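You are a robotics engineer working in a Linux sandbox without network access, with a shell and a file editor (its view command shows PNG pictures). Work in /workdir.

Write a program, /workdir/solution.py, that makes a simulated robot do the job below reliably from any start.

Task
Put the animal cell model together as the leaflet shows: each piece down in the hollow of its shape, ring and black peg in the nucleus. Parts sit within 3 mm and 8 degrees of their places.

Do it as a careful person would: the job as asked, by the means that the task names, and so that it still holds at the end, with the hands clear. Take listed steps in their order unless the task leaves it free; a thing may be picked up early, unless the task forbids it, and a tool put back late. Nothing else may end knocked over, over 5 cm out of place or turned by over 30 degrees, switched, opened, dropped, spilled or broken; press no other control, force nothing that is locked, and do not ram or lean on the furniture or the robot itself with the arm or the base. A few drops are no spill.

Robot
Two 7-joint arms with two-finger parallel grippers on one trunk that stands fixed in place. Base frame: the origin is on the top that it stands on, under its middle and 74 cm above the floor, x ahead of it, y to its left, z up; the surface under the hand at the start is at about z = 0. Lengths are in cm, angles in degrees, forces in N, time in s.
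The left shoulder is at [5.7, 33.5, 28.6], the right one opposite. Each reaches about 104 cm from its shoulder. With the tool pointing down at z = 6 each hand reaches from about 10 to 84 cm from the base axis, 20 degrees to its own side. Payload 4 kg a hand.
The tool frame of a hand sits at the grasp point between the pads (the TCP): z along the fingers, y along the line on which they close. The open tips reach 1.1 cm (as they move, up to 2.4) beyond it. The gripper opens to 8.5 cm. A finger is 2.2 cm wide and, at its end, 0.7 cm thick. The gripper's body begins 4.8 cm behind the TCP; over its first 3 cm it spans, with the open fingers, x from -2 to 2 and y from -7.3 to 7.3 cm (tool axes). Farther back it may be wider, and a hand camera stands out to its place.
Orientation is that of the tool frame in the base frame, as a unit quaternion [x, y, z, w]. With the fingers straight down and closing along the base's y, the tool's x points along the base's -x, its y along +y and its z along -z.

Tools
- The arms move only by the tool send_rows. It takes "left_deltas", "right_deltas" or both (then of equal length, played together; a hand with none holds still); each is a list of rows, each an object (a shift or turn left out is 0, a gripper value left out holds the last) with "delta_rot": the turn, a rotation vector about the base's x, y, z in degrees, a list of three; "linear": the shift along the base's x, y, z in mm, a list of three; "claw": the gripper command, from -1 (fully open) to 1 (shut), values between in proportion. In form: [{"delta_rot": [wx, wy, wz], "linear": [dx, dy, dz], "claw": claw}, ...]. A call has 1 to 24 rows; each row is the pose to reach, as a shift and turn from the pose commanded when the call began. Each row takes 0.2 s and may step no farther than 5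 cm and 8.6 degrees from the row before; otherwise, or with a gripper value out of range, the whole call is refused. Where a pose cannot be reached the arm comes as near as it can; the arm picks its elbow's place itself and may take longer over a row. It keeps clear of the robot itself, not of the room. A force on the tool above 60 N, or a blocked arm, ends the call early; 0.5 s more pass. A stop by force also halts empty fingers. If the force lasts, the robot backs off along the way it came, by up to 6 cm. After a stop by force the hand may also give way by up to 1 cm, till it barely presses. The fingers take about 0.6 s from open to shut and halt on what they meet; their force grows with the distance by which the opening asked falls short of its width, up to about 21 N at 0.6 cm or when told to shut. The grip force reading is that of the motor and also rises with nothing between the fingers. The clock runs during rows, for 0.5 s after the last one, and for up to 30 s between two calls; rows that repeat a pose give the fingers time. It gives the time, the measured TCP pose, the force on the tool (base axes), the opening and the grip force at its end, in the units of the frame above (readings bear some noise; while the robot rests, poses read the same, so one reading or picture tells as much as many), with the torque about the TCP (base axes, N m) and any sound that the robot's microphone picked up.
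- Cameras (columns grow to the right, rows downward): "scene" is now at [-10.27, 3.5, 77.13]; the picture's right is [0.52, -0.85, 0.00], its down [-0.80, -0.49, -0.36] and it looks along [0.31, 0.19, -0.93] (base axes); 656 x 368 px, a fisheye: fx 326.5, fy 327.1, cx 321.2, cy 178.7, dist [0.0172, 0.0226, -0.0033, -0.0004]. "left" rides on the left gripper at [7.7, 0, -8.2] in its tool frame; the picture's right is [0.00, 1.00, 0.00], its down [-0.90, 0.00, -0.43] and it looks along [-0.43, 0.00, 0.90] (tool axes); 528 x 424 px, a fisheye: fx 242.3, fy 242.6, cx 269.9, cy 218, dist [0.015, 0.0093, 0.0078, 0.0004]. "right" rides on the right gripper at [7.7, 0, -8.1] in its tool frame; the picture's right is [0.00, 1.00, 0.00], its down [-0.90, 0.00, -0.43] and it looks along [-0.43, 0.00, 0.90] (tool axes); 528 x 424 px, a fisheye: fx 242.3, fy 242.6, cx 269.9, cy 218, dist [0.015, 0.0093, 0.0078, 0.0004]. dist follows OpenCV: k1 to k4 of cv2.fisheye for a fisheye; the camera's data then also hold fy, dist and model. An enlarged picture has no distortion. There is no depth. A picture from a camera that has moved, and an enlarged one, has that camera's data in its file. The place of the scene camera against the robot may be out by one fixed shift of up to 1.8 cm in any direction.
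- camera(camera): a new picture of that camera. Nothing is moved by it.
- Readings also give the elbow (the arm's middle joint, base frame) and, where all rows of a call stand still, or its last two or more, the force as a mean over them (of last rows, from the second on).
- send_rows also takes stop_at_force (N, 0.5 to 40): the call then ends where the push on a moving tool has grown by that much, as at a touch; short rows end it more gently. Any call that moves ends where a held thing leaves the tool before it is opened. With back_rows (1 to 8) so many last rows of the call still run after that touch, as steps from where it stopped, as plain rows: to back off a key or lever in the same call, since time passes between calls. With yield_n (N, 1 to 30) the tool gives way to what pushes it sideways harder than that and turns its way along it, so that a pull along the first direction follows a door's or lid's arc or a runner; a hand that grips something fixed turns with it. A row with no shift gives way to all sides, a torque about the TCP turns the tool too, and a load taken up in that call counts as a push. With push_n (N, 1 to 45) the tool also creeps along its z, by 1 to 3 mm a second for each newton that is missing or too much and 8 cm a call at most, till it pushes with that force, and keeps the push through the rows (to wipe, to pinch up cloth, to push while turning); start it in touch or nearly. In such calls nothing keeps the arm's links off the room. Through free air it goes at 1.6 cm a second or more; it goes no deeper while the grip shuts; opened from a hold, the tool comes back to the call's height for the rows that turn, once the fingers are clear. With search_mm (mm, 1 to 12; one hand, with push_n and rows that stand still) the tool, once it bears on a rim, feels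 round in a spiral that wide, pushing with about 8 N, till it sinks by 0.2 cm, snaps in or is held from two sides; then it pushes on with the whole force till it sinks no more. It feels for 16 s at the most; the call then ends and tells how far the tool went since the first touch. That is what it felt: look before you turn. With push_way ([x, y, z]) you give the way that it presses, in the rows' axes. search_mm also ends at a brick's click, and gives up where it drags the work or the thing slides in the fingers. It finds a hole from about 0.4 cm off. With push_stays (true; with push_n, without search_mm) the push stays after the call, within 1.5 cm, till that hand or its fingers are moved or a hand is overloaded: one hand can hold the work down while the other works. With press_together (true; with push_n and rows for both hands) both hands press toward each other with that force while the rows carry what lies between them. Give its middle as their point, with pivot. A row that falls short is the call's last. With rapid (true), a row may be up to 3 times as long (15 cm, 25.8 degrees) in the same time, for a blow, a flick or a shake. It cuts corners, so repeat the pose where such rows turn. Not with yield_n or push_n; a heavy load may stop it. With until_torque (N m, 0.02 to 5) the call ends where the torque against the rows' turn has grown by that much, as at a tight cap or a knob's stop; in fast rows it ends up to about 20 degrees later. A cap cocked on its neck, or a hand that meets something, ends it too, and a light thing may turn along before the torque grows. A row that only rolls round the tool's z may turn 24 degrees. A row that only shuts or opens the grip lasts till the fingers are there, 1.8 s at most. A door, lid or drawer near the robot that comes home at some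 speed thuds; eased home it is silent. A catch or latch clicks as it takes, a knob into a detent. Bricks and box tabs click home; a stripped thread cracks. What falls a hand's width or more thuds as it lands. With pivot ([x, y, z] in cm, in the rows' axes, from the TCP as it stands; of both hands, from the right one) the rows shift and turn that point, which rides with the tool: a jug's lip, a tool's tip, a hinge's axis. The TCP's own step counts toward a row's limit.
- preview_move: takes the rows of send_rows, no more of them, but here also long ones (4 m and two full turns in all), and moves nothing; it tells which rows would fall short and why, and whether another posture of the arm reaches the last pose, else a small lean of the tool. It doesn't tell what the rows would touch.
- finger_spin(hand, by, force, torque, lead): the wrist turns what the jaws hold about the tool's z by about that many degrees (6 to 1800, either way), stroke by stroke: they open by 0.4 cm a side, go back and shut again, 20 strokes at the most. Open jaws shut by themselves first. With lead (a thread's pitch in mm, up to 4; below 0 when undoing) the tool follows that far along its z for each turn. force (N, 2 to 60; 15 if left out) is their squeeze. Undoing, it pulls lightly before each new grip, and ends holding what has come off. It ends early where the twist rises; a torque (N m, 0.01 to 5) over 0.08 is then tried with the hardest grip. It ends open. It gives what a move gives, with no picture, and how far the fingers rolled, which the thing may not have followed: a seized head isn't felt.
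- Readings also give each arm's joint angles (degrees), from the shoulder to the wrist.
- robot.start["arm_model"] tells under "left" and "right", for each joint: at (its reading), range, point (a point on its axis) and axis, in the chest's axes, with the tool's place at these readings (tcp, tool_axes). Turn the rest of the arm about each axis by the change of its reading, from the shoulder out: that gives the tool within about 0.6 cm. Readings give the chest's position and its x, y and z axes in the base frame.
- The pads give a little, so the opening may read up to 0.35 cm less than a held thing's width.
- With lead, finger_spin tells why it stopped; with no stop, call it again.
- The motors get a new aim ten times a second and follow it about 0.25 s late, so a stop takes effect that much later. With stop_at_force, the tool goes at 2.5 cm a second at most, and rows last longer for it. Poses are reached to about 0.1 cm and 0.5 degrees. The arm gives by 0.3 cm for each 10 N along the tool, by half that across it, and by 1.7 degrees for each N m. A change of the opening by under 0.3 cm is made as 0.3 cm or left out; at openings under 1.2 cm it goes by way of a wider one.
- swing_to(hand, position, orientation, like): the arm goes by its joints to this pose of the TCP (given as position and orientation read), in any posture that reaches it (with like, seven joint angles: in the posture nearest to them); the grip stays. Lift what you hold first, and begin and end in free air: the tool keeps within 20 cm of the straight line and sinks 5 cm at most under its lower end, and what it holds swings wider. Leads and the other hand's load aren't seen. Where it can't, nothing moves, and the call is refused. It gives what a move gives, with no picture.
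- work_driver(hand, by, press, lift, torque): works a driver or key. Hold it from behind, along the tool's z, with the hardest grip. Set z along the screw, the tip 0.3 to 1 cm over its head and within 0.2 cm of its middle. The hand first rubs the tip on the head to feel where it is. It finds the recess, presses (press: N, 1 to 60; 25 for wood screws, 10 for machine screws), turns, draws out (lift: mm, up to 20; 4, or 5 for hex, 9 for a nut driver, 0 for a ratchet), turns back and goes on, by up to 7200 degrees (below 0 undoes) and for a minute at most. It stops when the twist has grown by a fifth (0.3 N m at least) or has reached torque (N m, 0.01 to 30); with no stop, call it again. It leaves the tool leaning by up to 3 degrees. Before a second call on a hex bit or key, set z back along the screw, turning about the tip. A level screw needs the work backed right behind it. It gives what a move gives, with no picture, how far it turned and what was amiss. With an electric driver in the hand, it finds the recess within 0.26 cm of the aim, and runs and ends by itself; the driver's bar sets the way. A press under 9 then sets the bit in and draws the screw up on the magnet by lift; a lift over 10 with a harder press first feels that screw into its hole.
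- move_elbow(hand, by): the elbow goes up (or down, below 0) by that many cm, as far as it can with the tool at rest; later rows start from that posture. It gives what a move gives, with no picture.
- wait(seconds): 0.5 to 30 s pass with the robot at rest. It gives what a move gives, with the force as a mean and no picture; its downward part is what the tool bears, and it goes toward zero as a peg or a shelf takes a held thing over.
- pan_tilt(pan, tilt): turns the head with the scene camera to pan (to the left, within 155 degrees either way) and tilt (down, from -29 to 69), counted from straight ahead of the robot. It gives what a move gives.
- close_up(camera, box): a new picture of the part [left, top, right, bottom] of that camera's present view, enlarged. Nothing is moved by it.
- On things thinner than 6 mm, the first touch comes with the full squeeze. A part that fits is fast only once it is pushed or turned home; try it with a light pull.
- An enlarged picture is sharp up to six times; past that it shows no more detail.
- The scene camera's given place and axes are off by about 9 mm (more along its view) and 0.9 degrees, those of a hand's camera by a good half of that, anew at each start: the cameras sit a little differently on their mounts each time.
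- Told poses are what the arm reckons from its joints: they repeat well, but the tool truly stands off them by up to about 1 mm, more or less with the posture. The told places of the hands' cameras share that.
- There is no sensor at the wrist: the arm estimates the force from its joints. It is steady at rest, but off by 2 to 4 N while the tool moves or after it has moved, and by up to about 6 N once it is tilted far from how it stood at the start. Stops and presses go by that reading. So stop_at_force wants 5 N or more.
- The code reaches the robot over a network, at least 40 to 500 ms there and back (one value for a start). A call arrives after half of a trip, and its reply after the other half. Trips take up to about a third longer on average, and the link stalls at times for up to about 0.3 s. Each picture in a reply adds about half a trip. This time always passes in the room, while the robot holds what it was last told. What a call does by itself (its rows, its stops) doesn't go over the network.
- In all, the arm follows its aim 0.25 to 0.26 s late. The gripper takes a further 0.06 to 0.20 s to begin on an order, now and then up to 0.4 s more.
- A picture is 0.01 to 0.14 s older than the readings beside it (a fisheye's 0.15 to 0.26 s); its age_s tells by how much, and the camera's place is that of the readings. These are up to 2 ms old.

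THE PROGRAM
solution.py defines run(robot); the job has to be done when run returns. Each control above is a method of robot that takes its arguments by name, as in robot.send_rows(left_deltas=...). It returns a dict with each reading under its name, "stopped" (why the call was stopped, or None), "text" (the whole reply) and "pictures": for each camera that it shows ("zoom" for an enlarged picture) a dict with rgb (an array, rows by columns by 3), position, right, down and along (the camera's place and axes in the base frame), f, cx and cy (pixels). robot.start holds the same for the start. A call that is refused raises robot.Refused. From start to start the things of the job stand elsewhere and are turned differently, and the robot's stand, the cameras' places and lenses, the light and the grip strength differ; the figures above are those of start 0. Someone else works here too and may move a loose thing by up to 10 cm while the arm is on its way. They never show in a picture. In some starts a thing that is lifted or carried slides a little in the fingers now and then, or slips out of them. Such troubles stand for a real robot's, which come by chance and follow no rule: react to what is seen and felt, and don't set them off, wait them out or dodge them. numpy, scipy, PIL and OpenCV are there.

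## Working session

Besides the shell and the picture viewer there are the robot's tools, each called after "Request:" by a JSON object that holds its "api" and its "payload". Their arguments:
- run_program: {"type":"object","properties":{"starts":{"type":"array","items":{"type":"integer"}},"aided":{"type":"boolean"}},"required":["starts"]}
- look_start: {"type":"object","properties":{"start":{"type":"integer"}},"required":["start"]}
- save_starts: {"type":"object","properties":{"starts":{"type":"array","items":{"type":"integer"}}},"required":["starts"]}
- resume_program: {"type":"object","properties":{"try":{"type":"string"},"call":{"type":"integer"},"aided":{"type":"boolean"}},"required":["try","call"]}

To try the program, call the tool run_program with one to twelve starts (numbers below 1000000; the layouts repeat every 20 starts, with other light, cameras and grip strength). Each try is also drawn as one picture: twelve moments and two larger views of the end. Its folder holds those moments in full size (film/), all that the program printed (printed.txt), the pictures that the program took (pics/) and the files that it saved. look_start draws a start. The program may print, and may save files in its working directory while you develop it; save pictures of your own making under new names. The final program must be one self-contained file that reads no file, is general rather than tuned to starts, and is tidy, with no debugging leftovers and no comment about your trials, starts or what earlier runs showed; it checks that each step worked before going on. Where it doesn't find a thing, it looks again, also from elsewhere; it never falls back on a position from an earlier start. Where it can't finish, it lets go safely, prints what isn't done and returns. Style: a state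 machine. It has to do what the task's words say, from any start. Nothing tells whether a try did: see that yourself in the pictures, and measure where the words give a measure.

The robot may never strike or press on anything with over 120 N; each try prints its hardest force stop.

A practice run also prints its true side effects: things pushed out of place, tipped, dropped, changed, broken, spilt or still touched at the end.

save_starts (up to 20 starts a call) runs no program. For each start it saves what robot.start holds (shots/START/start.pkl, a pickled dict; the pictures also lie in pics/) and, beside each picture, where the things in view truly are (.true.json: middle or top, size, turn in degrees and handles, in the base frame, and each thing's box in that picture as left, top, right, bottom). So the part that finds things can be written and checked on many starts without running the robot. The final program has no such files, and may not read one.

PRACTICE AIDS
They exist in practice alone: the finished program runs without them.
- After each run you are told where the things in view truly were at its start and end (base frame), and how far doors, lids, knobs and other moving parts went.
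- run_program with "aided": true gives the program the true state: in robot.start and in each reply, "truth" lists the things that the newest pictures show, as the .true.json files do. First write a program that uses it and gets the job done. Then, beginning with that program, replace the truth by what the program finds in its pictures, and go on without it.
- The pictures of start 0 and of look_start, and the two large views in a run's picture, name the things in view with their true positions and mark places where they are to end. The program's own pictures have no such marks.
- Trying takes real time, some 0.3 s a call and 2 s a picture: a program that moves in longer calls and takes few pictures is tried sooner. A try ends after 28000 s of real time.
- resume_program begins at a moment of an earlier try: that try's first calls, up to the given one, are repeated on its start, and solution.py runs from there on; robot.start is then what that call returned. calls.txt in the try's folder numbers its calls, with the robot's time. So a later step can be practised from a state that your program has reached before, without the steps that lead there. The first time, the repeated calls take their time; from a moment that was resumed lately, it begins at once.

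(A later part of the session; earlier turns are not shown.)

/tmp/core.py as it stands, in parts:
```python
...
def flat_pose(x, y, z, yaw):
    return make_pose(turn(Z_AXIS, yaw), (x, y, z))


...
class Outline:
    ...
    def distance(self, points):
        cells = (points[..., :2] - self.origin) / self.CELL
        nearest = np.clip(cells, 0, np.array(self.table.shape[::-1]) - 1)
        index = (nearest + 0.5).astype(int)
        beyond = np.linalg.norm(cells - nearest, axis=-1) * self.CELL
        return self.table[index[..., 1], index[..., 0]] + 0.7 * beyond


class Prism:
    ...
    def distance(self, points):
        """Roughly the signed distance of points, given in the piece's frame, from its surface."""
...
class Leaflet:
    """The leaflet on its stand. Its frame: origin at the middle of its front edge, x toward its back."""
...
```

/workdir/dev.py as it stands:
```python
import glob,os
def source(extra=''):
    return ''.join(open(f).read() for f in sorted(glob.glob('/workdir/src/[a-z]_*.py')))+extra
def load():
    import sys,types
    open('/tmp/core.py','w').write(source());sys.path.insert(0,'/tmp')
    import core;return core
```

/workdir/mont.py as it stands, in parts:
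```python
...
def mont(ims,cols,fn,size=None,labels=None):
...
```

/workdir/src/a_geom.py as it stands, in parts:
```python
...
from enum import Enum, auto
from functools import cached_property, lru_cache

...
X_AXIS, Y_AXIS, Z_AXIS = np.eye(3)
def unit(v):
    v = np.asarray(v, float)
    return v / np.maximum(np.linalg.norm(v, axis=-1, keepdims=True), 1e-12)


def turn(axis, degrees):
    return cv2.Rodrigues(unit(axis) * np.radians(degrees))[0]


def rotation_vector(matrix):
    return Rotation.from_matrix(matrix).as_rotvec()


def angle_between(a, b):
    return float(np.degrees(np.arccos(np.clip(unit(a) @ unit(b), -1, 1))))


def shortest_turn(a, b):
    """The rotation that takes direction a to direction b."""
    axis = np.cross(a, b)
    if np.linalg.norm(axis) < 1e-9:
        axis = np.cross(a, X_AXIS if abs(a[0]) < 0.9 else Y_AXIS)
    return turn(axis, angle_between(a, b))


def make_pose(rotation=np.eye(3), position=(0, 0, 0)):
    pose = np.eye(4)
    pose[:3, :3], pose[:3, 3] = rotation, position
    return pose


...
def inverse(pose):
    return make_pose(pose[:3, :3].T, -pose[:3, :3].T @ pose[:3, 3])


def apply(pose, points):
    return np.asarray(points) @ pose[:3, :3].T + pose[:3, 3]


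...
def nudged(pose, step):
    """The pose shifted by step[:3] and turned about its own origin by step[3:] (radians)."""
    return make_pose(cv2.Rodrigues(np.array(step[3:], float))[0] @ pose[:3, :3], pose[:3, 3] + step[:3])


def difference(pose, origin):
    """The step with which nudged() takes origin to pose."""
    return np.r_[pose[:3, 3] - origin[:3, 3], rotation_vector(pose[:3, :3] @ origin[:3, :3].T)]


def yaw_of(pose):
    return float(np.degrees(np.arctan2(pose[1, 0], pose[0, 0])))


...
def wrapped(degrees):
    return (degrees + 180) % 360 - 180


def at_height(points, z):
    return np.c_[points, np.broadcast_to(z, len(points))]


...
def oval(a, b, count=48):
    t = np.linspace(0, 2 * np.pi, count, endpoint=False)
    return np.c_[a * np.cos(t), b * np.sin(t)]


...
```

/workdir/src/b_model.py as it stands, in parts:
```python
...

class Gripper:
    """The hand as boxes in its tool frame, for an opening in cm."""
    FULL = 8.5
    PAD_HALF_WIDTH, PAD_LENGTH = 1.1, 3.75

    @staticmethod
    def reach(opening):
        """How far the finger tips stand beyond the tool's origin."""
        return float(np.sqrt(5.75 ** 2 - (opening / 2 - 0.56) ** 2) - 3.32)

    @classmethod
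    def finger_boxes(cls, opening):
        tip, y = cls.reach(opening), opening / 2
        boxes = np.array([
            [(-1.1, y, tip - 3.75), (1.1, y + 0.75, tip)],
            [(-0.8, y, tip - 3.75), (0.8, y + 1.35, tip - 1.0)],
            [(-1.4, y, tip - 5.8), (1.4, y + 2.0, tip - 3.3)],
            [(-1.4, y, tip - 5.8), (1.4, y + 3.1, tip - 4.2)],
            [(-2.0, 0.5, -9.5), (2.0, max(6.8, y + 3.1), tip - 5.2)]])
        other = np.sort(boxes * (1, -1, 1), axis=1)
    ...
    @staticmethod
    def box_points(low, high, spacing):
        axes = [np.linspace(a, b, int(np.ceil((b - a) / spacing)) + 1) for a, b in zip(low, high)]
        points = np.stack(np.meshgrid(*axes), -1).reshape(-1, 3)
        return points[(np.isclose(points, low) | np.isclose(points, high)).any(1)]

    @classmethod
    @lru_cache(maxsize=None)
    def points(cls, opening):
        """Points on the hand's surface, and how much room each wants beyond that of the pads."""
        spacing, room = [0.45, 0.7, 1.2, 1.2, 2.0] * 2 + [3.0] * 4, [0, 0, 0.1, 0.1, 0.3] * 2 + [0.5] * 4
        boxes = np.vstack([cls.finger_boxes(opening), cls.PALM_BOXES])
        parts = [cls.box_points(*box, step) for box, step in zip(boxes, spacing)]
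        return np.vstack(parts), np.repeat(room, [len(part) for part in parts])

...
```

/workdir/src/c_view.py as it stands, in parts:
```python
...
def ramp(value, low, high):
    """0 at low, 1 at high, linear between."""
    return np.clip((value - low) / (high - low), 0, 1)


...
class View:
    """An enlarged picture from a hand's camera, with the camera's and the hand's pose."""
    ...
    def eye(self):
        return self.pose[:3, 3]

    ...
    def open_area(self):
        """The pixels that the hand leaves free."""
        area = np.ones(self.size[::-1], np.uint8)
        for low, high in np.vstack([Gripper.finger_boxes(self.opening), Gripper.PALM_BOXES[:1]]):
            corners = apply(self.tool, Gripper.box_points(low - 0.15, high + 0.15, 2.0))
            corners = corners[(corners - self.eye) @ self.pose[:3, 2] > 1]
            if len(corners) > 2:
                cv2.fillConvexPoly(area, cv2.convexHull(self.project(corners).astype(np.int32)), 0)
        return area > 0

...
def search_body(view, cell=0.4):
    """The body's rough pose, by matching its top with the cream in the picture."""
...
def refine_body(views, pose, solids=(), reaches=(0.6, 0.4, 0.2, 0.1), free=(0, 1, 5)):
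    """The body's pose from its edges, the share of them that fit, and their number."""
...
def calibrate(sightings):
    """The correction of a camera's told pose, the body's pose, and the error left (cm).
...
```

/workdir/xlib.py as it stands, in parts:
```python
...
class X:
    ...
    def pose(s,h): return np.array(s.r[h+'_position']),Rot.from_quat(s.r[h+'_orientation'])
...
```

```bash
cd /workdir && cat > src/g_arm.py <<'EOF'


# ---------------------------------------------------------------------------------------------
# The arms
# ---------------------------------------------------------------------------------------------

def hand_turn(heading, tilt=0.0):
    """The tool pointing down, its camera toward the heading. A positive tilt raises the camera."""
    return turn(Z_AXIS, heading) @ turn(Y_AXIS, -tilt) @ np.diag([1.0, -1.0, -1.0])


def swing_and_heading(pose):
    swing = shortest_turn(-Z_AXIS, pose[:3, 2])
    return rotation_vector(swing), yaw_of(swing.T @ pose[:3, :3])


def separation(a, b):
    """How far two poses lie apart, in cm and in degrees."""
    step = difference(a, b)
    return float(np.linalg.norm(step[:3])), float(np.degrees(np.linalg.norm(step[3:])))


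def straight(start, goal, pace):
    """The rows of a straight move, at most pace cm each."""
    length, angle = separation(goal, start)
    count = int(np.ceil(max(length / pace, angle / min(Arm.TURN_PACE, 6 * pace), 1e-6)))
    step = difference(goal, start)
    return [nudged(start, step * (k + 1) / count) for k in range(count)]


class Link:
    """The robot, with the newest of its readings."""

    def __init__(self, robot):
        self.robot, self.start = robot, robot.start
        self.readings = dict(robot.start)

    def call(self, name, **arguments):
        """The reply to a call, or None if it was refused."""
        try:
            reply = getattr(self.robot, name)(**arguments)
        except self.robot.Refused as refusal:
            print(f"{name} was refused: {refusal}")
            return None
        self.readings.update(reply)
        return reply


class Arm:
    """One arm: its kinematics, its moves and its hand's camera."""
    WRIST, NEAREST, FARTHEST = 31.0, 25.2, 72.0
    PACE, TURN_PACE, ROWS = 4.2, 7.8, 21
    CAMERA = make_pose(turn(Y_AXIS, -25.5) @ turn(Z_AXIS, 90), (7.7, 0, -8.15))

    def __init__(self, link, side):
        self.link, self.side = link, side
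        model = link.start["arm_model"][side]
        chest = make_pose(np.array(link.start["chest axes"]).T, link.start["chest position"])
        self.zero, self.limits = np.radians(model["at"]), np.radians(model["range"])
        self.pivots, self.axes = apply(chest, model["point"]), unit(model["axis"]) @ chest[:3, :3].T
        self.zero_tool = chest @ make_pose(Rotation.from_matrix(np.array(model["tool_axes"]).T).as_matrix(),
                                           model["tcp"])
        self.shoulder = np.r_[self.pivots[0, :2], self.pivots[1, 2]]
        self.lens = link.start["pictures"][side]
        self.correction = np.eye(4)

    def reading(self, name):
        return self.link.readings[f"{self.side}_{name}"]

    @property
    def tool(self):
        return make_pose(Rotation.from_quat(self.reading("orientation")).as_matrix(), self.reading("position"))

    @property
    def joints(self):
        return np.radians(self.reading("joint angles"))

    @property
    def opening(self):
        return float(np.clip(self.reading("grip_width"), 0, Gripper.FULL))

    def chain(self, joints):
        """The tool's pose, and the joints' points and axes."""
        turns = Rotation.from_rotvec(self.axes * (joints - self.zero)[:, None]).as_matrix()
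        rotation, shift, pivots, axes = np.eye(3), np.zeros(3), [], []
        for pivot, axis, own in zip(self.pivots, self.axes, turns):
            pivots.append(rotation @ pivot + shift)
            axes.append(rotation @ axis)
            rotation = rotation @ own
            shift = pivots[-1] - rotation @ pivot
        return make_pose(rotation, shift) @ self.zero_tool, np.array(pivots), np.array(axes)

    def follow(self, joints, rows):
        """The joint angles after these rows, or None if they come too near a joint's end."""
        margins = np.radians([8, 4, 8, 1, 8, 4, 8])
        low, high = np.minimum(self.limits[:, 0] + margins, joints), np.maximum(self.limits[:, 1] - margins, joints)
        weights = np.array([0.01] * 3 + [1.0] * 3)
        for row in rows:
            for _ in range(6):
                tool, pivots, axes = self.chain(joints)
                miss = difference(row, tool) * weights
                if np.abs(miss).max() < 0.002:
                    break
                jacobian = np.c_[np.cross(axes, tool[:3, 3] - pivots), axes].T * weights[:, None]
                joints = joints + jacobian.T @ np.linalg.solve(jacobian @ jacobian.T + 1e-5 * np.eye(6), miss)
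            else:
                return None
            if (joints < low - 0.005).any() or (joints > high + 0.005).any() or pivots[3, 2] < 22:
                return None
        return joints

    def wrist_offset(self, tools):
        return tools[..., :3, 3] - self.WRIST * tools[..., :3, 2] - self.shoulder

    def twist(self, tools):
        """The camera's heading, counted from the direction that leads away from the shoulder."""
        camera, z = tools[..., :3, 0], tools[..., :3, 2]
        camera = camera[..., :2] + z[..., :2] * (camera[..., 2] / np.maximum(1 - z[..., 2], 0.1))[..., None]
        wrist = self.wrist_offset(tools)
        return wrapped(np.degrees(np.arctan2(camera[..., 1], camera[..., 0]) - np.arctan2(wrist[..., 1], wrist[..., 0])))

    def strain(self, tools):
        """How awkward these tool poses are for the arm: 0 is easy, infinity is out of reach."""
        span = np.linalg.norm(self.wrist_offset(tools), axis=-1)
        cost = 2 * ramp(span, 29, self.NEAREST) + 2 * ramp(span, 64, self.FARTHEST)
        cost = cost + 3 * ramp(np.abs(self.twist(tools)), 135, 175)
        return np.where((span > self.NEAREST) & (span < self.FARTHEST), cost, np.inf)

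    def effort(self, start, goals):
        """About how many seconds it takes from one tool pose to others."""
        way = np.linalg.norm(goals[..., :3, 3] - start[..., :3, 3], axis=-1)
        return np.maximum(way / self.PACE, np.abs(self.twist(goals) - self.twist(start)) / self.TURN_PACE) * 0.2

    def glide(self, start, goal, spin, level, bulge, points, shares):
        """Poses on the way from start to goal, with the points above a level and the wrist in reach."""
        (swing, heading), (last_swing, _) = swing_and_heading(start), swing_and_heading(goal)
        share = shares[:, None]
        poses = np.tile(np.eye(4), (len(shares), 1, 1))
        turns = Rotation.from_rotvec(swing + share * (last_swing - swing)) * \
            Rotation.from_rotvec(np.radians(heading + share * spin) * Z_AXIS)
        poses[:, :3, :3] = turns.as_matrix() @ hand_turn(0)
        poses[:, :3, 3] = start[:3, 3] + share * (goal[:3, 3] - start[:3, 3])
        poses[:, 0, 3] -= bulge * np.minimum(1, 2.5 * np.sin(np.pi * shares))
        poses[:, 2, 3] = np.maximum(poses[:, 2, 3], level - (poses[:, 2, :3] @ points.T).min(1))
        wrist = self.wrist_offset(poses)
        least = min(28, *np.linalg.norm(self.wrist_offset(np.array([start, goal])), axis=1))
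        lack = np.sqrt(np.maximum(least ** 2 - wrist[:, 2] ** 2, 0)) - np.linalg.norm(wrist[:, :2], axis=1)
        poses[:, :2, 3] += unit(wrist[:, :2]) * np.maximum(lack, 0)[:, None]
        return poses

    def route(self, scene, start, joints, goal, load=np.zeros((0, 3)), pace=PACE):
        """Rows that lead up, across and down to the goal, and the joint angles there; or None.

        load: the points of what the hand holds, in the tool frame.
        """
        points = np.vstack([Gripper.HULL, load])
        spin = wrapped(swing_and_heading(goal)[1] - swing_and_heading(start)[1])
        spins = sorted((spin, spin - np.copysign(360, spin)), key=lambda s: abs(self.twist(start) + s))
        fine = np.linspace(0, 1, 121)
        for spin in spins[:2 if abs(self.twist(start) + spins[1]) < 290 else 1]:
            tries = 0
            for rise, bulge in ((0, 0), (2, 0), (0, 7), (2, 7), (8, 0), (2, 14), (8, 14), (23, 0)):
                way = partial(self.glide, start, goal, spin, scene.travel_level + rise, bulge, points)
                poses = way(fine)
                checked = poses[::3]
                if scene.headroom(points @ checked[:, :3, :3].transpose(0, 2, 1) + checked[:, None, :3, 3]).min() < 0:
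                    continue
                turns = Rotation.from_matrix(poses[:, :3, :3])
                steps = np.maximum(np.linalg.norm(np.diff(poses[:, :3, 3], axis=0), axis=1) / pace,
                                   np.degrees((turns[1:] * turns[:-1].inv()).magnitude()) / self.TURN_PACE)
                run = np.r_[0, np.cumsum(steps + 1e-9)]
                rows = list(way(np.interp(np.linspace(0, run[-1], int(run[-1]) + 2), run, fine)))
                if separation(start, rows[0])[0] > 0.2:
                    rows = straight(start, rows[0], min(pace, 2.5)) + rows
                if separation(goal, rows[-1])[0] > 0.2:
                    rows += [rows[-1]] + straight(rows[-1], goal, min(pace, 2.5))
                end = self.follow(joints, rows)
                if end is not None:
                    return rows, end
                tries += 1
                if tries == 2:
                    break
        return None

    def deltas(self, rows):
        steps = [difference(row, self.tool) for row in rows]
        return {f"{self.side}_deltas": [{"linear": (step[:3] * 10).tolist(), "delta_rot": np.degrees(step[3:]).tolist()}
                                        for step in steps]}

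    def accepts(self, rows):
        """Whether the robot itself finds these rows in reach."""
        kept = [rows[k] for k in np.unique(np.linspace(0, len(rows) - 1, 24).round().astype(int))]
        reply = self.link.call("preview_move", **self.deltas(kept))
        return reply is None or f"{self.side} hand would fall short" not in reply

    def play(self, rows, opening=None, **options):
        """Sends the rows. Tells whether the hand came to the last of them without a stop."""
        for part in np.array_split(np.array(rows), -(-len(rows) // self.ROWS)):
            deltas = self.deltas(part)
            if opening is not None:
                deltas[f"{self.side}_deltas"][0]["claw"] = float(np.clip(1 - 2 * opening / Gripper.FULL, -1, 1))
            reply = self.link.call("send_rows", **deltas, **options)
            length, angle = separation(self.tool, part[-1])
            if reply is None or reply["stopped"] or length > 0.7 or angle > 3:
                return False
        return True

    def travel(self, rows, opening=None):
        """Sends the rows and lets the hand come to rest."""
        return self.play(list(rows) + [rows[-1]] * 2, opening)

    def feel(self, goal, pace, force=8):
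        """A straight move that ends at a touch."""
        return self.play(straight(self.tool, goal, pace), stop_at_force=force)

    def grip(self, opening):
        claw = float(np.clip(1 - 2 * opening / Gripper.FULL, -1, 1))
        self.link.call("send_rows", **{f"{self.side}_deltas": [{"claw": claw}]})

    def picture(self, point, half):
        """An enlarged view of what lies within about half cm of a point, or None."""
        lens, (height, width) = self.lens, self.lens["rgb"].shape[:2]
        local = apply(inverse(self.tool @ self.CAMERA @ self.correction), point)
        angle = np.radians(angle_between(local, Z_AXIS))
        middle = np.array([lens["cx"], lens["cy"]]) + unit(local[:2]) * lens["f"] * angle
        radius = min(lens["f"] * np.arctan(half / np.linalg.norm(local)), height // 2 - 1)
        middle = np.clip(middle, radius, np.array([width, height]) - radius)
        box = np.r_[middle - radius, middle + radius].round().astype(int).tolist()
        reply = self.link.call("close_up", camera=self.side, box=box)
        return reply and View(reply["pictures"]["zoom"], self.correction, self.tool, self.opening)

    def look(self, scene, point, distance, half, slant=(0, 0), unlike=(), twist=None):
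        """Brings the camera about this far from a point and takes a view of it, or returns None.

        slant: the wanted angles (degrees, along x and y) of the eye from straight above the point.
        unlike: views from whose directions this one is to differ. twist: the one wanted.
        """
        slants = slant + np.vstack([[(0, 0)], oval(7, 7, 6), oval(14, 14, 10), oval(22, 22, 14), oval(32, 32, 14)])
        toward = at_height(unit(slants) * np.sin(np.radians(np.linalg.norm(slants, axis=1)))[:, None],
                           np.cos(np.radians(np.linalg.norm(slants, axis=1))))
        slant_cost = (np.linalg.norm(slants - slant, axis=1) / 14) ** 2
        for view in unlike:
            apart = np.degrees(np.arccos(np.clip(toward @ unit(view.eye - point), -1, 1)))
            slant_cost += 12 * ramp(apart, 26, 8)
        tilts, headings = (grid.ravel() for grid in np.meshgrid((0, 12, 24), np.arange(0, 360, 15)))
        turns = np.array([hand_turn(*both) for both in zip(headings, tilts)])
        tools = np.tile(np.eye(4), (len(toward), len(turns), 1, 1))
        tools[..., :3, :3] = turns
        tools[..., :3, 3] = point + distance * toward[:, None] - turns @ self.CAMERA[:3, 3]
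        sight = np.einsum("dk,tkj->dtj", -toward, turns @ self.CAMERA[:3, :3])
        sideways, upward = np.degrees(np.arcsin(sight[..., 0])), -np.degrees(np.arctan2(sight[..., 1], sight[..., 2]))
        spare = max(30 - np.degrees(np.arctan(half / distance)), 2)
        cost = slant_cost[:, None] + self.strain(tools) + 0.4 * self.effort(self.tool, tools) + tilts / 40
        cost += (np.maximum(np.abs(upward - 18) - spare, 0) / 4) ** 2 + (sideways / 15) ** 2
        if twist is not None:
            cost += (wrapped(self.twist(tools) - twist) / 15) ** 2
        tools, cost, tries = tools.reshape(-1, 4, 4), cost.ravel(), 0
        for k in np.argsort(cost)[:np.count_nonzero(cost < 30)]:
            if scene.headroom(apply(tools[k], Gripper.HULL)).min() < 0.5:
                continue
            way = self.route(scene, self.tool, self.joints, tools[k])
            if way and self.accepts(way[0]) and self.travel(way[0], Gripper.FULL):
                return self.picture(point, half)
            tries += 1
            if tries == 25:
                break
        return None
EOF
python3 - <<'EOF'
import re
s=open('/workdir/src/a_geom.py').read()
s=s.replace("from functools import cached_property, lru_cache","from functools import cached_property, lru_cache, partial")
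s=s.replace("""def rotation_vector(matrix):
    return Rotation.from_matrix(matrix).as_rotvec()""","""def rotation_vector(matrix):
    return cv2.Rodrigues(np.ascontiguousarray(matrix))[0].ravel()""")
open('/workdir/src/a_geom.py','w').write(s)
s=open('/workdir/src/b_model.py').read()
s=s.replace("""    @staticmethod
    def box_points(low, high, spacing):
        axes = [np.linspace(a, b, int(np.ceil((b - a) / spacing)) + 1) for a, b in zip(low, high)]
        points = np.stack(np.meshgrid(*axes), -1).reshape(-1, 3)
        return points[(np.isclose(points, low) | np.isclose(points, high)).any(1)]

""","""    HULL = np.vstack([box_points(*box, 4.0) for box in PALM_BOXES]
                     + [box_points((-2, -7.3, -8), (2, 7.3, -1.5), 3.0), box_points((-1.1, -5, -1.5), (1.1, 5, 1.2), 2.5),
                        box_points((-1.1, -2.5, 1.2), (1.1, 2.5, 2.4), 2.5)])

""").replace("cls.box_points","box_points")
s=s.replace('''class Gripper:
''','''def box_points(low, high, spacing):
    """Points on the surface of a box."""
    axes = [np.linspace(a, b, int(np.ceil((b - a) / spacing)) + 1) for a, b in zip(low, high)]
    points = np.stack(np.meshgrid(*axes), -1).reshape(-1, 3)
    return points[(np.isclose(points, low) | np.isclose(points, high)).any(1)]


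class Gripper:
''')
open('/workdir/src/b_model.py','w').write(s)
s=open('/workdir/src/c_view.py').read()
s=s.replace("Gripper.box_points","box_points")
open('/workdir/src/c_view.py','w').write(s)
EOF
python3 -c "
import dev;c=dev.load();from core import *
print(Gripper.HULL.shape, Arm.CAMERA.round(2))
import timeit
R=turn([1,2,3],0.0001);print(rotation_vector(R),Rotation.from_matrix(R).as_rotvec())
R=turn([1,2,3],179.99);print(rotation_vector(R),Rotation.from_matrix(R).as_rotvec())
"
```

```text
(280, 3) [[ 0.   -0.9  -0.43  7.7 ]
 [ 1.    0.    0.    0.  ]
 [ 0.   -0.43  0.9  -8.15]
 [ 0.    0.    0.    1.  ]]
[0. 0. 0.] [4.66458863e-07 9.32917727e-07 1.39937659e-06]
[0.83957931 1.67915862 2.51873792] [0.83957931 1.67915862 2.51873792]
```

```bash
cd /workdir && cat > src/f_scene.py <<'EOF'


class Scene:
    """What the hands have to keep clear of."""
    ABOVE_PIECES = 5.9

    def __init__(self):
        self.body = self.leaflet = None
        self.columns = [(0, 0, 5.5, 100)]

    @property
    def travel_level(self):
        return self.ABOVE_PIECES if self.leaflet is not None else Leaflet.HEIGHT + 1

    def headroom(self, points):
        room = points[..., 2] - self.travel_level + 0.1
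        if self.leaflet is not None:
            room = np.minimum(room, Leaflet.distance(apply(inverse(self.leaflet), points)) - 1.5)
        for x, y, radius, top in self.columns:
            room = np.minimum(room, np.maximum(np.hypot(points[..., 0] - x, points[..., 1] - y) - radius, points[..., 2] - top))
        return room
EOF
cat > collect.py <<'EOF'

import pickle,time
def pack(v,**k):
    return dict(rgb=v.rgb,f=v.focal,cx=v.centre[0],cy=v.centre[1],right=v.told[:3,0],down=v.told[:3,1],along=v.told[:3,2],position=v.told[:3,3],tool=v.tool,opening=v.opening,**k)
def run(robot):
    t0=time.time();link=Link(robot);arms={s:Arm(link,s) for s in('left','right')};sc=Scene();D={'views':{},'corr':{}};V=D['views']
    truth={}
    def note():
        t=link.readings.get('truth') or []
        if isinstance(t,dict): t=[x for v in t.values() for x in (v if isinstance(v,list) else [])]
        for x in t: truth[(x['name'],tuple(np.round(np.array(x['centre'][:2])/2)))]=x
        return t
    note()
    def look(name,arm,*a,**k):
        v=arm.look(sc,*a,**k)
        if v is None: print(name,'NO VIEW');return None
        V[name]=pack(v,side=arm.side,truth=note());print(name,link.readings['clock'],v.eye.round(1),round(float(arm.twist(arm.tool))),arm.reading('joint angles'),round(arm.reading('elbow')[2]));return v
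    L,R=arms['left'],arms['right']
    def park(arm):
        s=np.sign(arm.shoulder[1]);look('park_'+arm.side+str(len(V)),arm,np.array([32,s*38,1.]),40,24)
    try:
        park(R)
        v=look('first',L,np.array([32,5,2.]),48,30)
        B=search_body(v);B,q,n=refine_body([v],B,reaches=(.8,.5,.3,.2));print('body',B[:3,3],yaw_of(B),q,n)
        look('leaflet',L,np.array([52,5,6.]),48,30,slant=(-25,0))
        Leaflet.WIDTH=64;sc.leaflet=flat_pose(46.5,5,0,0)
        for arm in (L,R):
            S=[];sg=np.sign(arm.twist(arm.tool));c=apply(B,[0,0,3.3])
            for k,(dist,half,slant,tw) in enumerate(((36,18,(-14,8),110),(22,11,(0,-14),40),(34,18,(10,10),-20),(20,10,(-12,-8),-70))):
                v=look(f'cal_{arm.side}_{k}',arm,c,dist,half,slant=slant,twist=sg*tw)
                if v is None: continue
                T,q,n=refine_body([v],B,free=range(6),reaches=(1.2,.8,.5,.3,.15,.1));print('  ',T[:3,3].round(2),round(yaw_of(T),2),round(q,2),n)
                if q>.5:S.append((v,T))
            arm.correction,Bc,e=calibrate(S);D['corr'][arm.side]=(arm.correction,Bc);print('cal',difference(arm.correction,np.eye(4)).round(3),Bc[:3,3].round(2),yaw_of(Bc),e)
            s=np.sign(arm.shoulder[1])
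            for k,y in enumerate((24,44)):
                look(f'survey_{arm.side}_{k}',arm,np.array([33,s*y+(3 if s>0 else 8),1.]),42,24)
            todo=[x for x in truth.values() if x['size'][0]<15 and np.sign(x['centre'][1]-B[1,3])==s]
            while todo:
                x=min(todo,key=lambda x:np.linalg.norm(arm.tool[:3,3]-x['centre']));todo.remove(x);p=np.array(x['centre']);i=len(V)
                half=8.5 if 'rough' in x['name'] else 7
                a=look(f'p{i}_0',arm,p,21,half);b=look(f'p{i}_1',arm,p,21,half,unlike=[a] if a else [])
                if x['tilt']>40:
                    for k,sl in enumerate((oval(40,40,4)@turn(Z_AXIS,x['yaw'])[:2,:2].T)): look(f'p{i}_{k+2}',arm,p,18,5,slant=sl)
                for k in V:
                    if k.startswith(f'p{i}_'):V[k]['target']=x
            park(arm)
    finally:
        D['truth']=list(truth.values());pickle.dump(D,open('data.pkl','wb'));print('real',time.time()-t0,'clock',link.readings['clock'])
EOF
python3 -c "
import dev;open('solution.py','w').write(dev.source(open('collect.py').read()))
import json;t=json.load(open('shots/1/pics/000_left.true.json'));print(type(t),str(t)[:700])"; ls shots/1/pics
```

```text
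<class 'dict'> {'time_s': 0.0, 'things': [{'name': 'model nucleus', 'centre': [36.0, 45.9, 1.8], 'size': [5.6, 5.6, 2.4], 'yaw': 4.0, 'tilt': 0, 'foot_top_z': [0.6, 3.0], 'box': [382, 69, 432, 119]}, {'name': 'rough reticulum', 'centre': [47.8, 49.2, 1.9], 'size': [11.4, 4.6, 2.6], 'yaw': -33.0, 'tilt': 0, 'foot_top_z': [0.6, 3.2], 'box': [382, 134, 442, 203]}, {'name': 'smooth reticulum', 'centre': [33.9, -25.7, 1.9], 'size': [5.1, 3.9, 2.6], 'yaw': 132.0, 'tilt': 0, 'foot_top_z': [0.6, 3.2], 'box': [-8, 99, 21, 137]}, {'name': 'golgi body', 'centre': [43.4, -33.4, 1.9], 'size': [5.8, 3.3, 2.6], 'yaw': -123.0, 'tilt': 0, 'foot_top_z': [0.6, 3.2], 'box': [-14, 156, 11, 182]}, {'name': 'model mitochondrion'
000_left.json
000_left.png
000_left.true.json
000_right.json
000_right.png
000_right.true.json
000_scene.json
000_scene.png
000_scene.true.json
```

Request:
{"api": "run_program", "payload": {"starts": [5], "aided": true}}

```text
start 5: the program ran to its end; ended at 187 s after 152 calls; force stops 0; side effects: none; picture: runs/006_start5/film.png
truly, at the start (base frame, cm): model nucleus middle [32.2, 30.4, 1.8], turned -90.0 degrees; rough reticulum middle [48.7, 33.8, 1.9], turned 72.0 degrees; smooth reticulum middle [48.1, -22.9, 1.9], turned 58.0 degrees; golgi body middle [46.2, -35.2, 1.9], turned -124.0 degrees; model mitochondrion middle [22.2, 35.2, 1.9], turned -94.0 degrees; model mitochondrion middle [39.1, -27.3, 1.9], turned -33.0 degrees; model mitochondrion middle [28.6, -38.2, 1.9], turned -145.0 degrees; model lysosome middle [38.2, 44.1, 1.9], turned -55.0 degrees; model lysosome middle [30.5, -28.5, 1.9], turned -89.0 degrees; model peroxisome middle [39.2, -38.9, 1.9], turned 37.0 degrees; model vacuole middle [44.0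, 24.1, 1.9], turned 133.0 degrees; model centrosome middle [18.5, -30.9, 0.8], turned 99.0 degrees; chromatin ring middle [23.3, 27.0, 1.6], turned 123.0 degrees; model nucleolus middle [37.1, 20.0, 0.8], turned 179.0 degrees; cell model body middle [34.1, 0.9, 1.7], turned 92.0 degrees; leaflet middle [62.5, 3.5, 13.3], turned -90.0 degrees
truly, at the end (base frame, cm): model nucleus middle [32.2, 30.4, 1.8], turned -90.0 degrees; rough reticulum middle [48.7, 33.8, 1.9], turned 72.0 degrees; smooth reticulum middle [48.1, -22.9, 1.9], turned 58.0 degrees; golgi body middle [46.2, -35.2, 1.9], turned -124.0 degrees; model mitochondrion middle [22.2, 35.2, 1.9], turned -94.0 degrees; model mitochondrion middle [39.1, -27.3, 1.9], turned -33.0 degrees; model mitochondrion middle [28.6, -38.2, 1.9], turned -145.0 degrees; model lysosome middle [38.2, 44.1, 1.9], turned -55.0 degrees; model lysosome middle [30.5, -28.5, 1.9], turned -89.0 degrees; model peroxisome middle [39.2, -38.9, 1.9], turned 37.0 degrees; model vacuole middle [44.0, 24.1, 1.9], turned 133.0 degrees; model centrosome middle [18.5, -30.9, 0.8], turned 99.0 degrees; chromatin ring middle [23.3, 27.0, 1.6], turned 123.0 degrees; model nucleolus middle [37.1, 20.0, 0.8], turned 179.0 degrees; cell model body middle [34.1, 0.9, 1.7], turned 92.0 degrees; parts board middle [35.3, 34.5, 0.3], turned -90.0 degrees
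.7] 70
p23_1 92.0 [21.3 42.4 20.8] 134 [117.1, -7.7, 134.0, 141.7, 10.5, 33.4, -141.7] 70
p25_0 96.9 [48.4 32.9 22.4] 69 [144.6, -36.0, 118.6, 111.6, 38.6, 56.2, -104.7] 63
p25_1 99.7 [46.5 40.7 20.9] 57 [131.6, -35.4, 118.4, 117.0, 40.2, 51.9, -95.5] 63
park_left27 103.7 [34.2 41.3 40.2] 71 [74.6, -18.8, 59.4, 109.8, 16.2, 80.3, -94.3] 69
cal_right_0 NO VIEW
cal_right_1 NO VIEW
cal_right_2 111.4 [30.4  6.8 36.8] 20 [108.5, 26.2, 78.6, 97.2, -26.0, 78.4, 49.3] 66
   [34.03  0.95 -0.33] 91.66 0.78 435
cal_right_3 115.0 [31.  -2.2 23.2] 71 [63.1, 22.2, 38.3, 122.5, -38.4, 43.4, 106.8] 67
   [33.96  1.01 -0.24] 91.43 0.92 421
cal [-0.232 -0.144 -0.329 -0.01  -0.002  0.001] [33.7   0.91 -0.  ] 91.47978052657955 0.03231752951182603
survey_right_0 119.1 [ 35.5 -11.   43. ] 31 [83.5, -4.7, 50.5, 102.3, 3.4, 80.9, 26.5] 71
survey_right_1 123.1 [ 38.4 -35.7  42.9] 7 [58.7, -18.0, 47.7, 108.8, 13.4, 83.6, -14.1] 69
p32_0 127.6 [ 28.5 -37.7  23.2] 107 [82.8, -44.8, 79.9, 136.9, 50.3, 64.2, 40.6] 59
p32_1 130.8 [ 26.5 -45.5  21.8] 135 [68.4, -70.5, 85.8, 127.8, 50.3, 69.9, 64.8] 43
p34_0 134.0 [ 39.  -38.7  23.2] 112 [104.1, -53.0, 91.1, 117.7, 56.5, 73.0, 53.7] 54
p34_1 137.3 [ 40.6 -46.3  21.8] 130 [95.7, -72.8, 92.0, 103.4, 50.3, 77.5, 75.5] 42
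p36_0 140.6 [ 45.8 -34.9  23.3] 118 [120.1, -57.7, 94.6, 104.6, 59.5, 78.3, 64.8] 52
p36_1 144.0 [ 47.5 -42.8  21.8] 134 [112.7, -75.0, 93.5, 88.7, 50.9, 84.8, 86.5] 40
p38_0 147.2 [ 38.7 -27.1  23.2] 121 [125.9, -55.0, 90.4, 116.0, 57.7, 75.2, 62.4] 53
p38_1 150.5 [ 40.4 -34.8  21.8] 130 [109.6, -71.7, 91.3, 109.5, 50.2, 74.2, 72.3] 42
p40_0 153.7 [ 30.1 -28.3  23.2] 124 [115.5, -50.4, 82.8, 130.4, 54.6, 70.4, 57.5] 56
p40_1 157.2 [ 31.9 -36.   21.8] 127 [91.4, -68.3, 87.7, 128.3, 50.7, 64.5, 58.5] 45
p42_0 160.8 [ 20.6 -31.   22. ] 151 [106.7, -61.9, 76.9, 139.5, 50.2, 72.6, 71.9] 49
p42_1 164.3 [ 16.5 -38.4  20.8] 159 [73.0, -73.6, 80.4, 140.3, 48.8, 76.8, 75.4] 41
p42_2 168.4 [ 20.4 -24.3  17.7] 148 [140.0, -57.7, 84.8, 143.3, 65.3, 67.5, 65.6] 52
p42_3 NO VIEW
p42_4 171.6 [ 17.8 -33.7  19. ] 167 [108.4, -66.9, 80.0, 143.5, 56.1, 74.7, 81.2] 46
p42_5 175.0 [ 25.9 -28.8  17.2] 126 [116.9, -55.5, 88.7, 142.2, 66.4, 64.4, 46.0] 53
p47_0 178.9 [ 47.9 -22.5  23.2] 71 [134.6, -49.5, 100.5, 110.1, 52.8, 69.3, 21.3] 56
p47_1 182.1 [ 46.  -30.2  21.8] 95 [110.8, -65.7, 94.2, 118.2, 56.2, 54.8, 35.4] 46
park_right49 185.9 [ 29.2 -33.7  41. ] 135 [100.2, -47.2, 57.4, 107.2, 38.7, 100.1, 74.5] 58
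real 124.89933586120605 clock 185.9
```

```bash
cd /workdir && head -42 runs/006_start5/printed.txt
```

```text
park_right0 2.9 [ 27.1 -38.1  40.8] -136 [113.1, -46.1, 54.6, 109.7, 36.6, 99.0, 162.8] 58
first 6.4 [26.2  5.  49.5] -135 [37.3, 11.6, -10.1, 73.8, 2.0, 94.7, 133.0] 70
body [32.93026182  0.71612362  0.        ] 91.42183588547553 0.6111111111111112 341
leaflet 10.8 [37.1  5.  51.5] -89 [31.8, 13.7, 1.0, 67.1, -0.3, 99.2, 89.2] 70
cal_left_0 14.0 [26.3  2.1 38.5] -105 [40.5, 11.0, -5.5, 94.7, 1.2, 74.1, 103.7] 70
   [33.14  0.25  0.29] 91.81 0.68 380
cal_left_1 18.1 [31.6 -2.3 25. ] -43 [48.5, 19.1, 2.2, 111.5, -1.2, 49.4, 44.3] 68
   [34.09 -0.18  0.41] 91.52 0.83 389
cal_left_2 22.1 [36.7  3.  36.8] 17 [56.3, 8.0, 10.7, 101.5, -1.6, 70.9, -15.4] 70
   [35.03  0.41  0.35] 91.53 0.73 409
cal_left_3 25.7 [30.  -0.1 22.9] 70 [91.5, 21.9, 27.5, 120.0, 1.9, 35.6, -67.5] 68
   [34.92  0.93  0.62] 91.47 0.92 401
cal [ 0.032  0.688  0.781 -0.004  0.     0.004] [34.    0.86 -0.04] 91.252219474968 0.04040899137827896
survey_left_0 29.8 [35.1 30.6 42.1] 77 [74.0, -11.1, 47.0, 106.1, 8.1, 81.3, -88.8] 70
survey_left_1 33.4 [30.8 50.5 42.2] 82 [58.9, -15.0, 65.7, 103.9, 13.8, 83.0, -100.6] 69
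p9_0 37.0 [37.9 43.1 22.4] 51 [113.7, -24.2, 110.0, 129.7, 32.3, 46.4, -85.6] 67
p9_1 39.9 [39.4 50.9 20.7] 38 [107.3, -31.2, 114.8, 125.2, 39.2, 47.9, -77.7] 65
p11_0 43.5 [31.8 29.5 22.3] 82 [136.4, -15.6, 106.6, 137.0, 23.1, 40.7, -107.1] 69
p11_1 46.5 [37.  35.5 20.7] 82 [138.4, -23.4, 121.4, 130.2, 31.0, 41.4, -113.4] 67
p13_0 49.7 [43.3 23.3 22.4] 69 [155.8, -32.0, 116.3, 118.3, 36.8, 52.7, -105.4] 65
p13_1 52.5 [48.3 29.6 20.8] 57 [147.8, -36.6, 119.0, 114.8, 40.5, 53.1, -95.2] 63
p15_0 56.1 [36.1 19.9 21.2] 29 [146.8, -31.7, 99.0, 134.1, 43.1, 49.3, -77.7] 65
p15_1 59.1 [44.1 19.6 19.8] 40 [156.8, -37.6, 113.3, 121.6, 45.7, 51.6, -85.6] 62
p15_2 66.9 [30.  20.8 16.4] -133 [143.7, -68.1, 85.1, 130.6, 70.1, 79.4, 56.4] 45
p15_3 70.1 [35.8 15.2 17.2] -100 [148.8, -63.4, 90.8, 122.5, 67.6, 75.9, 31.9] 48
p15_4 74.9 [44.  20.2 16.4] -14 [145.7, -49.8, 104.8, 126.1, 61.2, 57.6, -47.5] 56
p15_5 79.8 [38.4 24.8 17.3] 86 [162.5, -32.5, 125.3, 128.1, 43.4, 40.2, -128.5] 64
p21_0 82.9 [26.  26.  21.9] 124 [154.1, -13.0, 115.1, 137.4, 18.9, 38.6, -143.3] 70
p21_1 86.2 [25.6 33.9 20.5] 132 [140.4, -12.7, 125.7, 139.8, 18.6, 34.2, -149.5] 70
p23_0 88.8 [25.3 34.4 22.2] 131 [131.7, -7.8, 120.4, 138.7, 10.6, 37.6, -139.7] 70
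p23_1 92.0 [21.3 42.4 20.8] 134 [117.1, -7.7, 134.0, 141.7, 10.5, 33.4, -141.7] 70
p25_0 96.9 [48.4 32.9 22.4] 69 [144.6, -36.0, 118.6, 111.6, 38.6, 56.2, -104.7] 63
p25_1 99.7 [46.5 40.7 20.9] 57 [131.6, -35.4, 118.4, 117.0, 40.2, 51.9, -95.5] 63
park_left27 103.7 [34.2 41.3 40.2] 71 [74.6, -18.8, 59.4, 109.8, 16.2, 80.3, -94.3] 69
cal_right_0 NO VIEW
cal_right_1 NO VIEW
cal_right_2 111.4 [30.4  6.8 36.8] 20 [108.5, 26.2, 78.6, 97.2, -26.0, 78.4, 49.3] 66
   [34.03  0.95 -0.33] 91.66 0.78 435
cal_right_3 115.0 [31.  -2.2 23.2] 71 [63.1, 22.2, 38.3, 122.5, -38.4, 43.4, 106.8] 67
   [33.96  1.01 -0.24] 91.43 0.92 421
cal [-0.232 -0.144 -0.329 -0.01  -0.002  0.001] [33.7   0.91 -0.  ] 91.47978052657955 0.03231752951182603
survey_right_0 119.1 [ 35.5 -11.   43. ] 31 [83.5, -4.7, 50.5, 102.3, 3.4, 80.9, 26.5] 71
```

View /workdir/runs/006_start5/film.png

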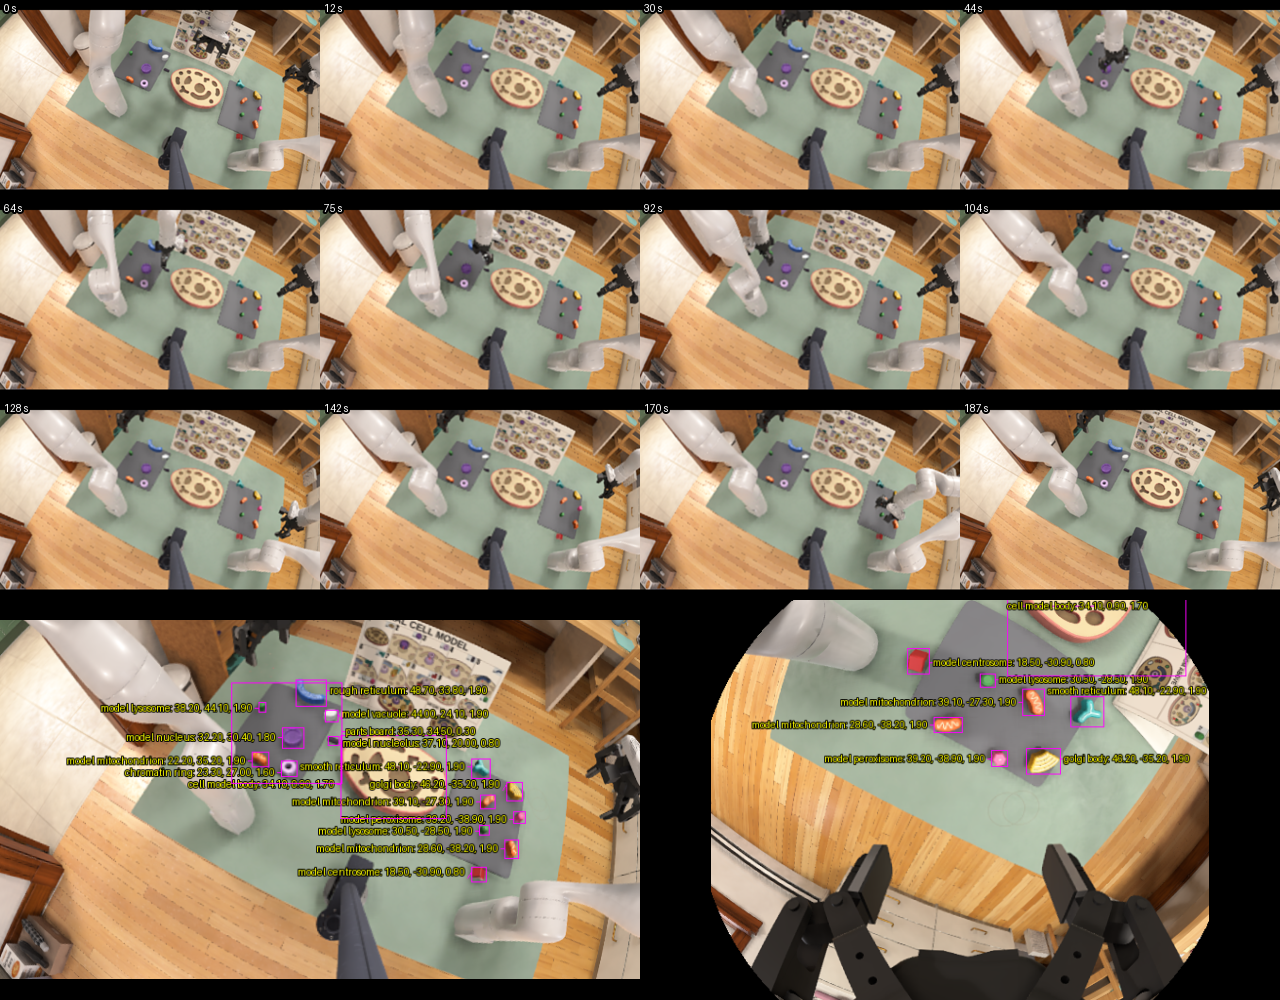

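```bash
cd /workdir && python3 -c "
import pickle
for i in range(20):
    s=pickle.load(open(f'shots/{i}/start.pkl','rb'))
    print(i,[round(x) for x in s['left_position']],[round(x) for x in s['left_joint angles']],round(s['left_elbow'][2]),[round(x) for x in s['right_position']],[round(x) for x in s['right_joint angles']],round(s['right_elbow'][2]),s['head pan, tilt'])
"
python3 -c "
import pickle;from mont import *
D=pickle.load(open('runs/006_start5/data.pkl','rb'));V=D['views'];K=[k for k in V if not k.startswith('p') or k.startswith('park')]
mont([V[k]['rgb'] for k in K],5,'v/a.png',(330,330),K)"
```

```text
0 [41, 21, 28] [-32, 26, -73, 98, 25, 76, 134] 67 [44, -15, 25] [-1, 22, -38, 95, 15, 68, 140] 68 [31.4, 68.8]
1 [47, 26, 25] [-24, 25, -48, 94, 20, 70, 152] 67 [44, -12, 32] [2, 22, -40, 82, 14, 81, 139] 68 [16.2, 61.7]
2 [45, 11, 33] [13, 20, -24, 79, 8, 82, 143] 68 [49, -23, 26] [-25, 32, -60, 88, 29, 76, 141] 64 [10.6, 41.2]
3 [44, 14, 35] [6, 18, -29, 80, 8, 85, 145] 69 [49, -23, 25] [-24, 34, -60, 89, 30, 74, 139] 64 [-0.2, 65.3]
4 [54, 4, 34] [24, 38, -17, 49, 10, 95, 143] 62 [46, -42, 33] [36, 23, 72, 88, -22, 85, -144] 67 [-10.5, 66.0]
5 [37, 3, 27] [37, 19, -8, 90, 3, 72, 134] 68 [39, -37, 31] [109, -40, 73, 103, 38, 91, 140] 61 [25.6, 68.8]
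6 [44, 13, 27] [3, 22, -35, 90, 13, 72, 140] 68 [43, -17, 29] [-11, 19, -46, 93, 14, 74, 143] 69 [-13.8, 53.3]
7 [54, 7, 35] [20, 34, -18, 53, 10, 94, 146] 63 [48, -26, 33] [-35, 35, -79, 82, 34, 90, 138] 64 [29.1, 68.8]
8 [31, 73, 28] [-44, 25, 22, 81, -9, 76, -114] 67 [38, -2, 34] [43, 18, -1, 78, 0, 84, 135] 69 [3.4, 48.1]
9 [54, -5, 28] [34, 46, -11, 43, 8, 92, 138] 58 [51, -59, 26] [-12, 33, 33, 75, -18, 77, -136] 64 [22.7, 68.8]
10 [37, 8, 35] [27, 12, -15, 85, 3, 83, 138] 70 [47, -27, 29] [-37, 37, -80, 88, 37, 85, 136] 62 [-2.3, 61.3]
11 [42, 19, 36] [-28, 23, -72, 85, 22, 88, 137] 68 [43, -16, 26] [-4, 20, -38, 96, 13, 68, 143] 68 [0.4, 55.6]
12 [54, -2, 29] [31, 43, -12, 46, 8, 92, 140] 60 [45, -43, 27] [29, 22, 62, 96, -20, 74, -143] 67 [0.7, 68.8]
13 [54, 3, 31] [22, 39, -22, 52, 14, 91, 140] 61 [40, -37, 33] [109, -37, 75, 100, 36, 91, 143] 62 [-18.8, 68.8]
14 [45, 12, 31] [1, 24, -42, 82, 16, 80, 136] 67 [47, -28, 33] [-40, 33, -80, 85, 32, 89, 141] 64 [24.5, 65.9]
15 [45, 11, 26] [8, 24, -31, 89, 13, 71, 139] 67 [46, -30, 34] [-45, 32, -82, 85, 31, 90, 144] 65 [-5.0, 62.8]
16 [37, 8, 33] [24, 12, -18, 88, 4, 80, 138] 70 [46, -28, 25] [-42, 42, -85, 96, 42, 82, 131] 60 [-19.5, 68.8]
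17 [57, 40, 25] [19, 35, 46, 78, -25, 78, -152] 63 [44, -13, 30] [0, 21, -39, 86, 14, 77, 140] 68 [12.5, 48.9]
18 [43, 17, 34] [3, 14, -26, 86, 6, 81, 150] 70 [43, -17, 33] [-10, 18, -46, 86, 13, 82, 144] 69 [28.5, 68.8]
19 [44, 12, 33] [7, 21, -31, 81, 11, 82, 141] 68 [46, -29, 29] [-43, 39, -86, 92, 39, 86, 135] 62 [-14.3, 68.6]
```

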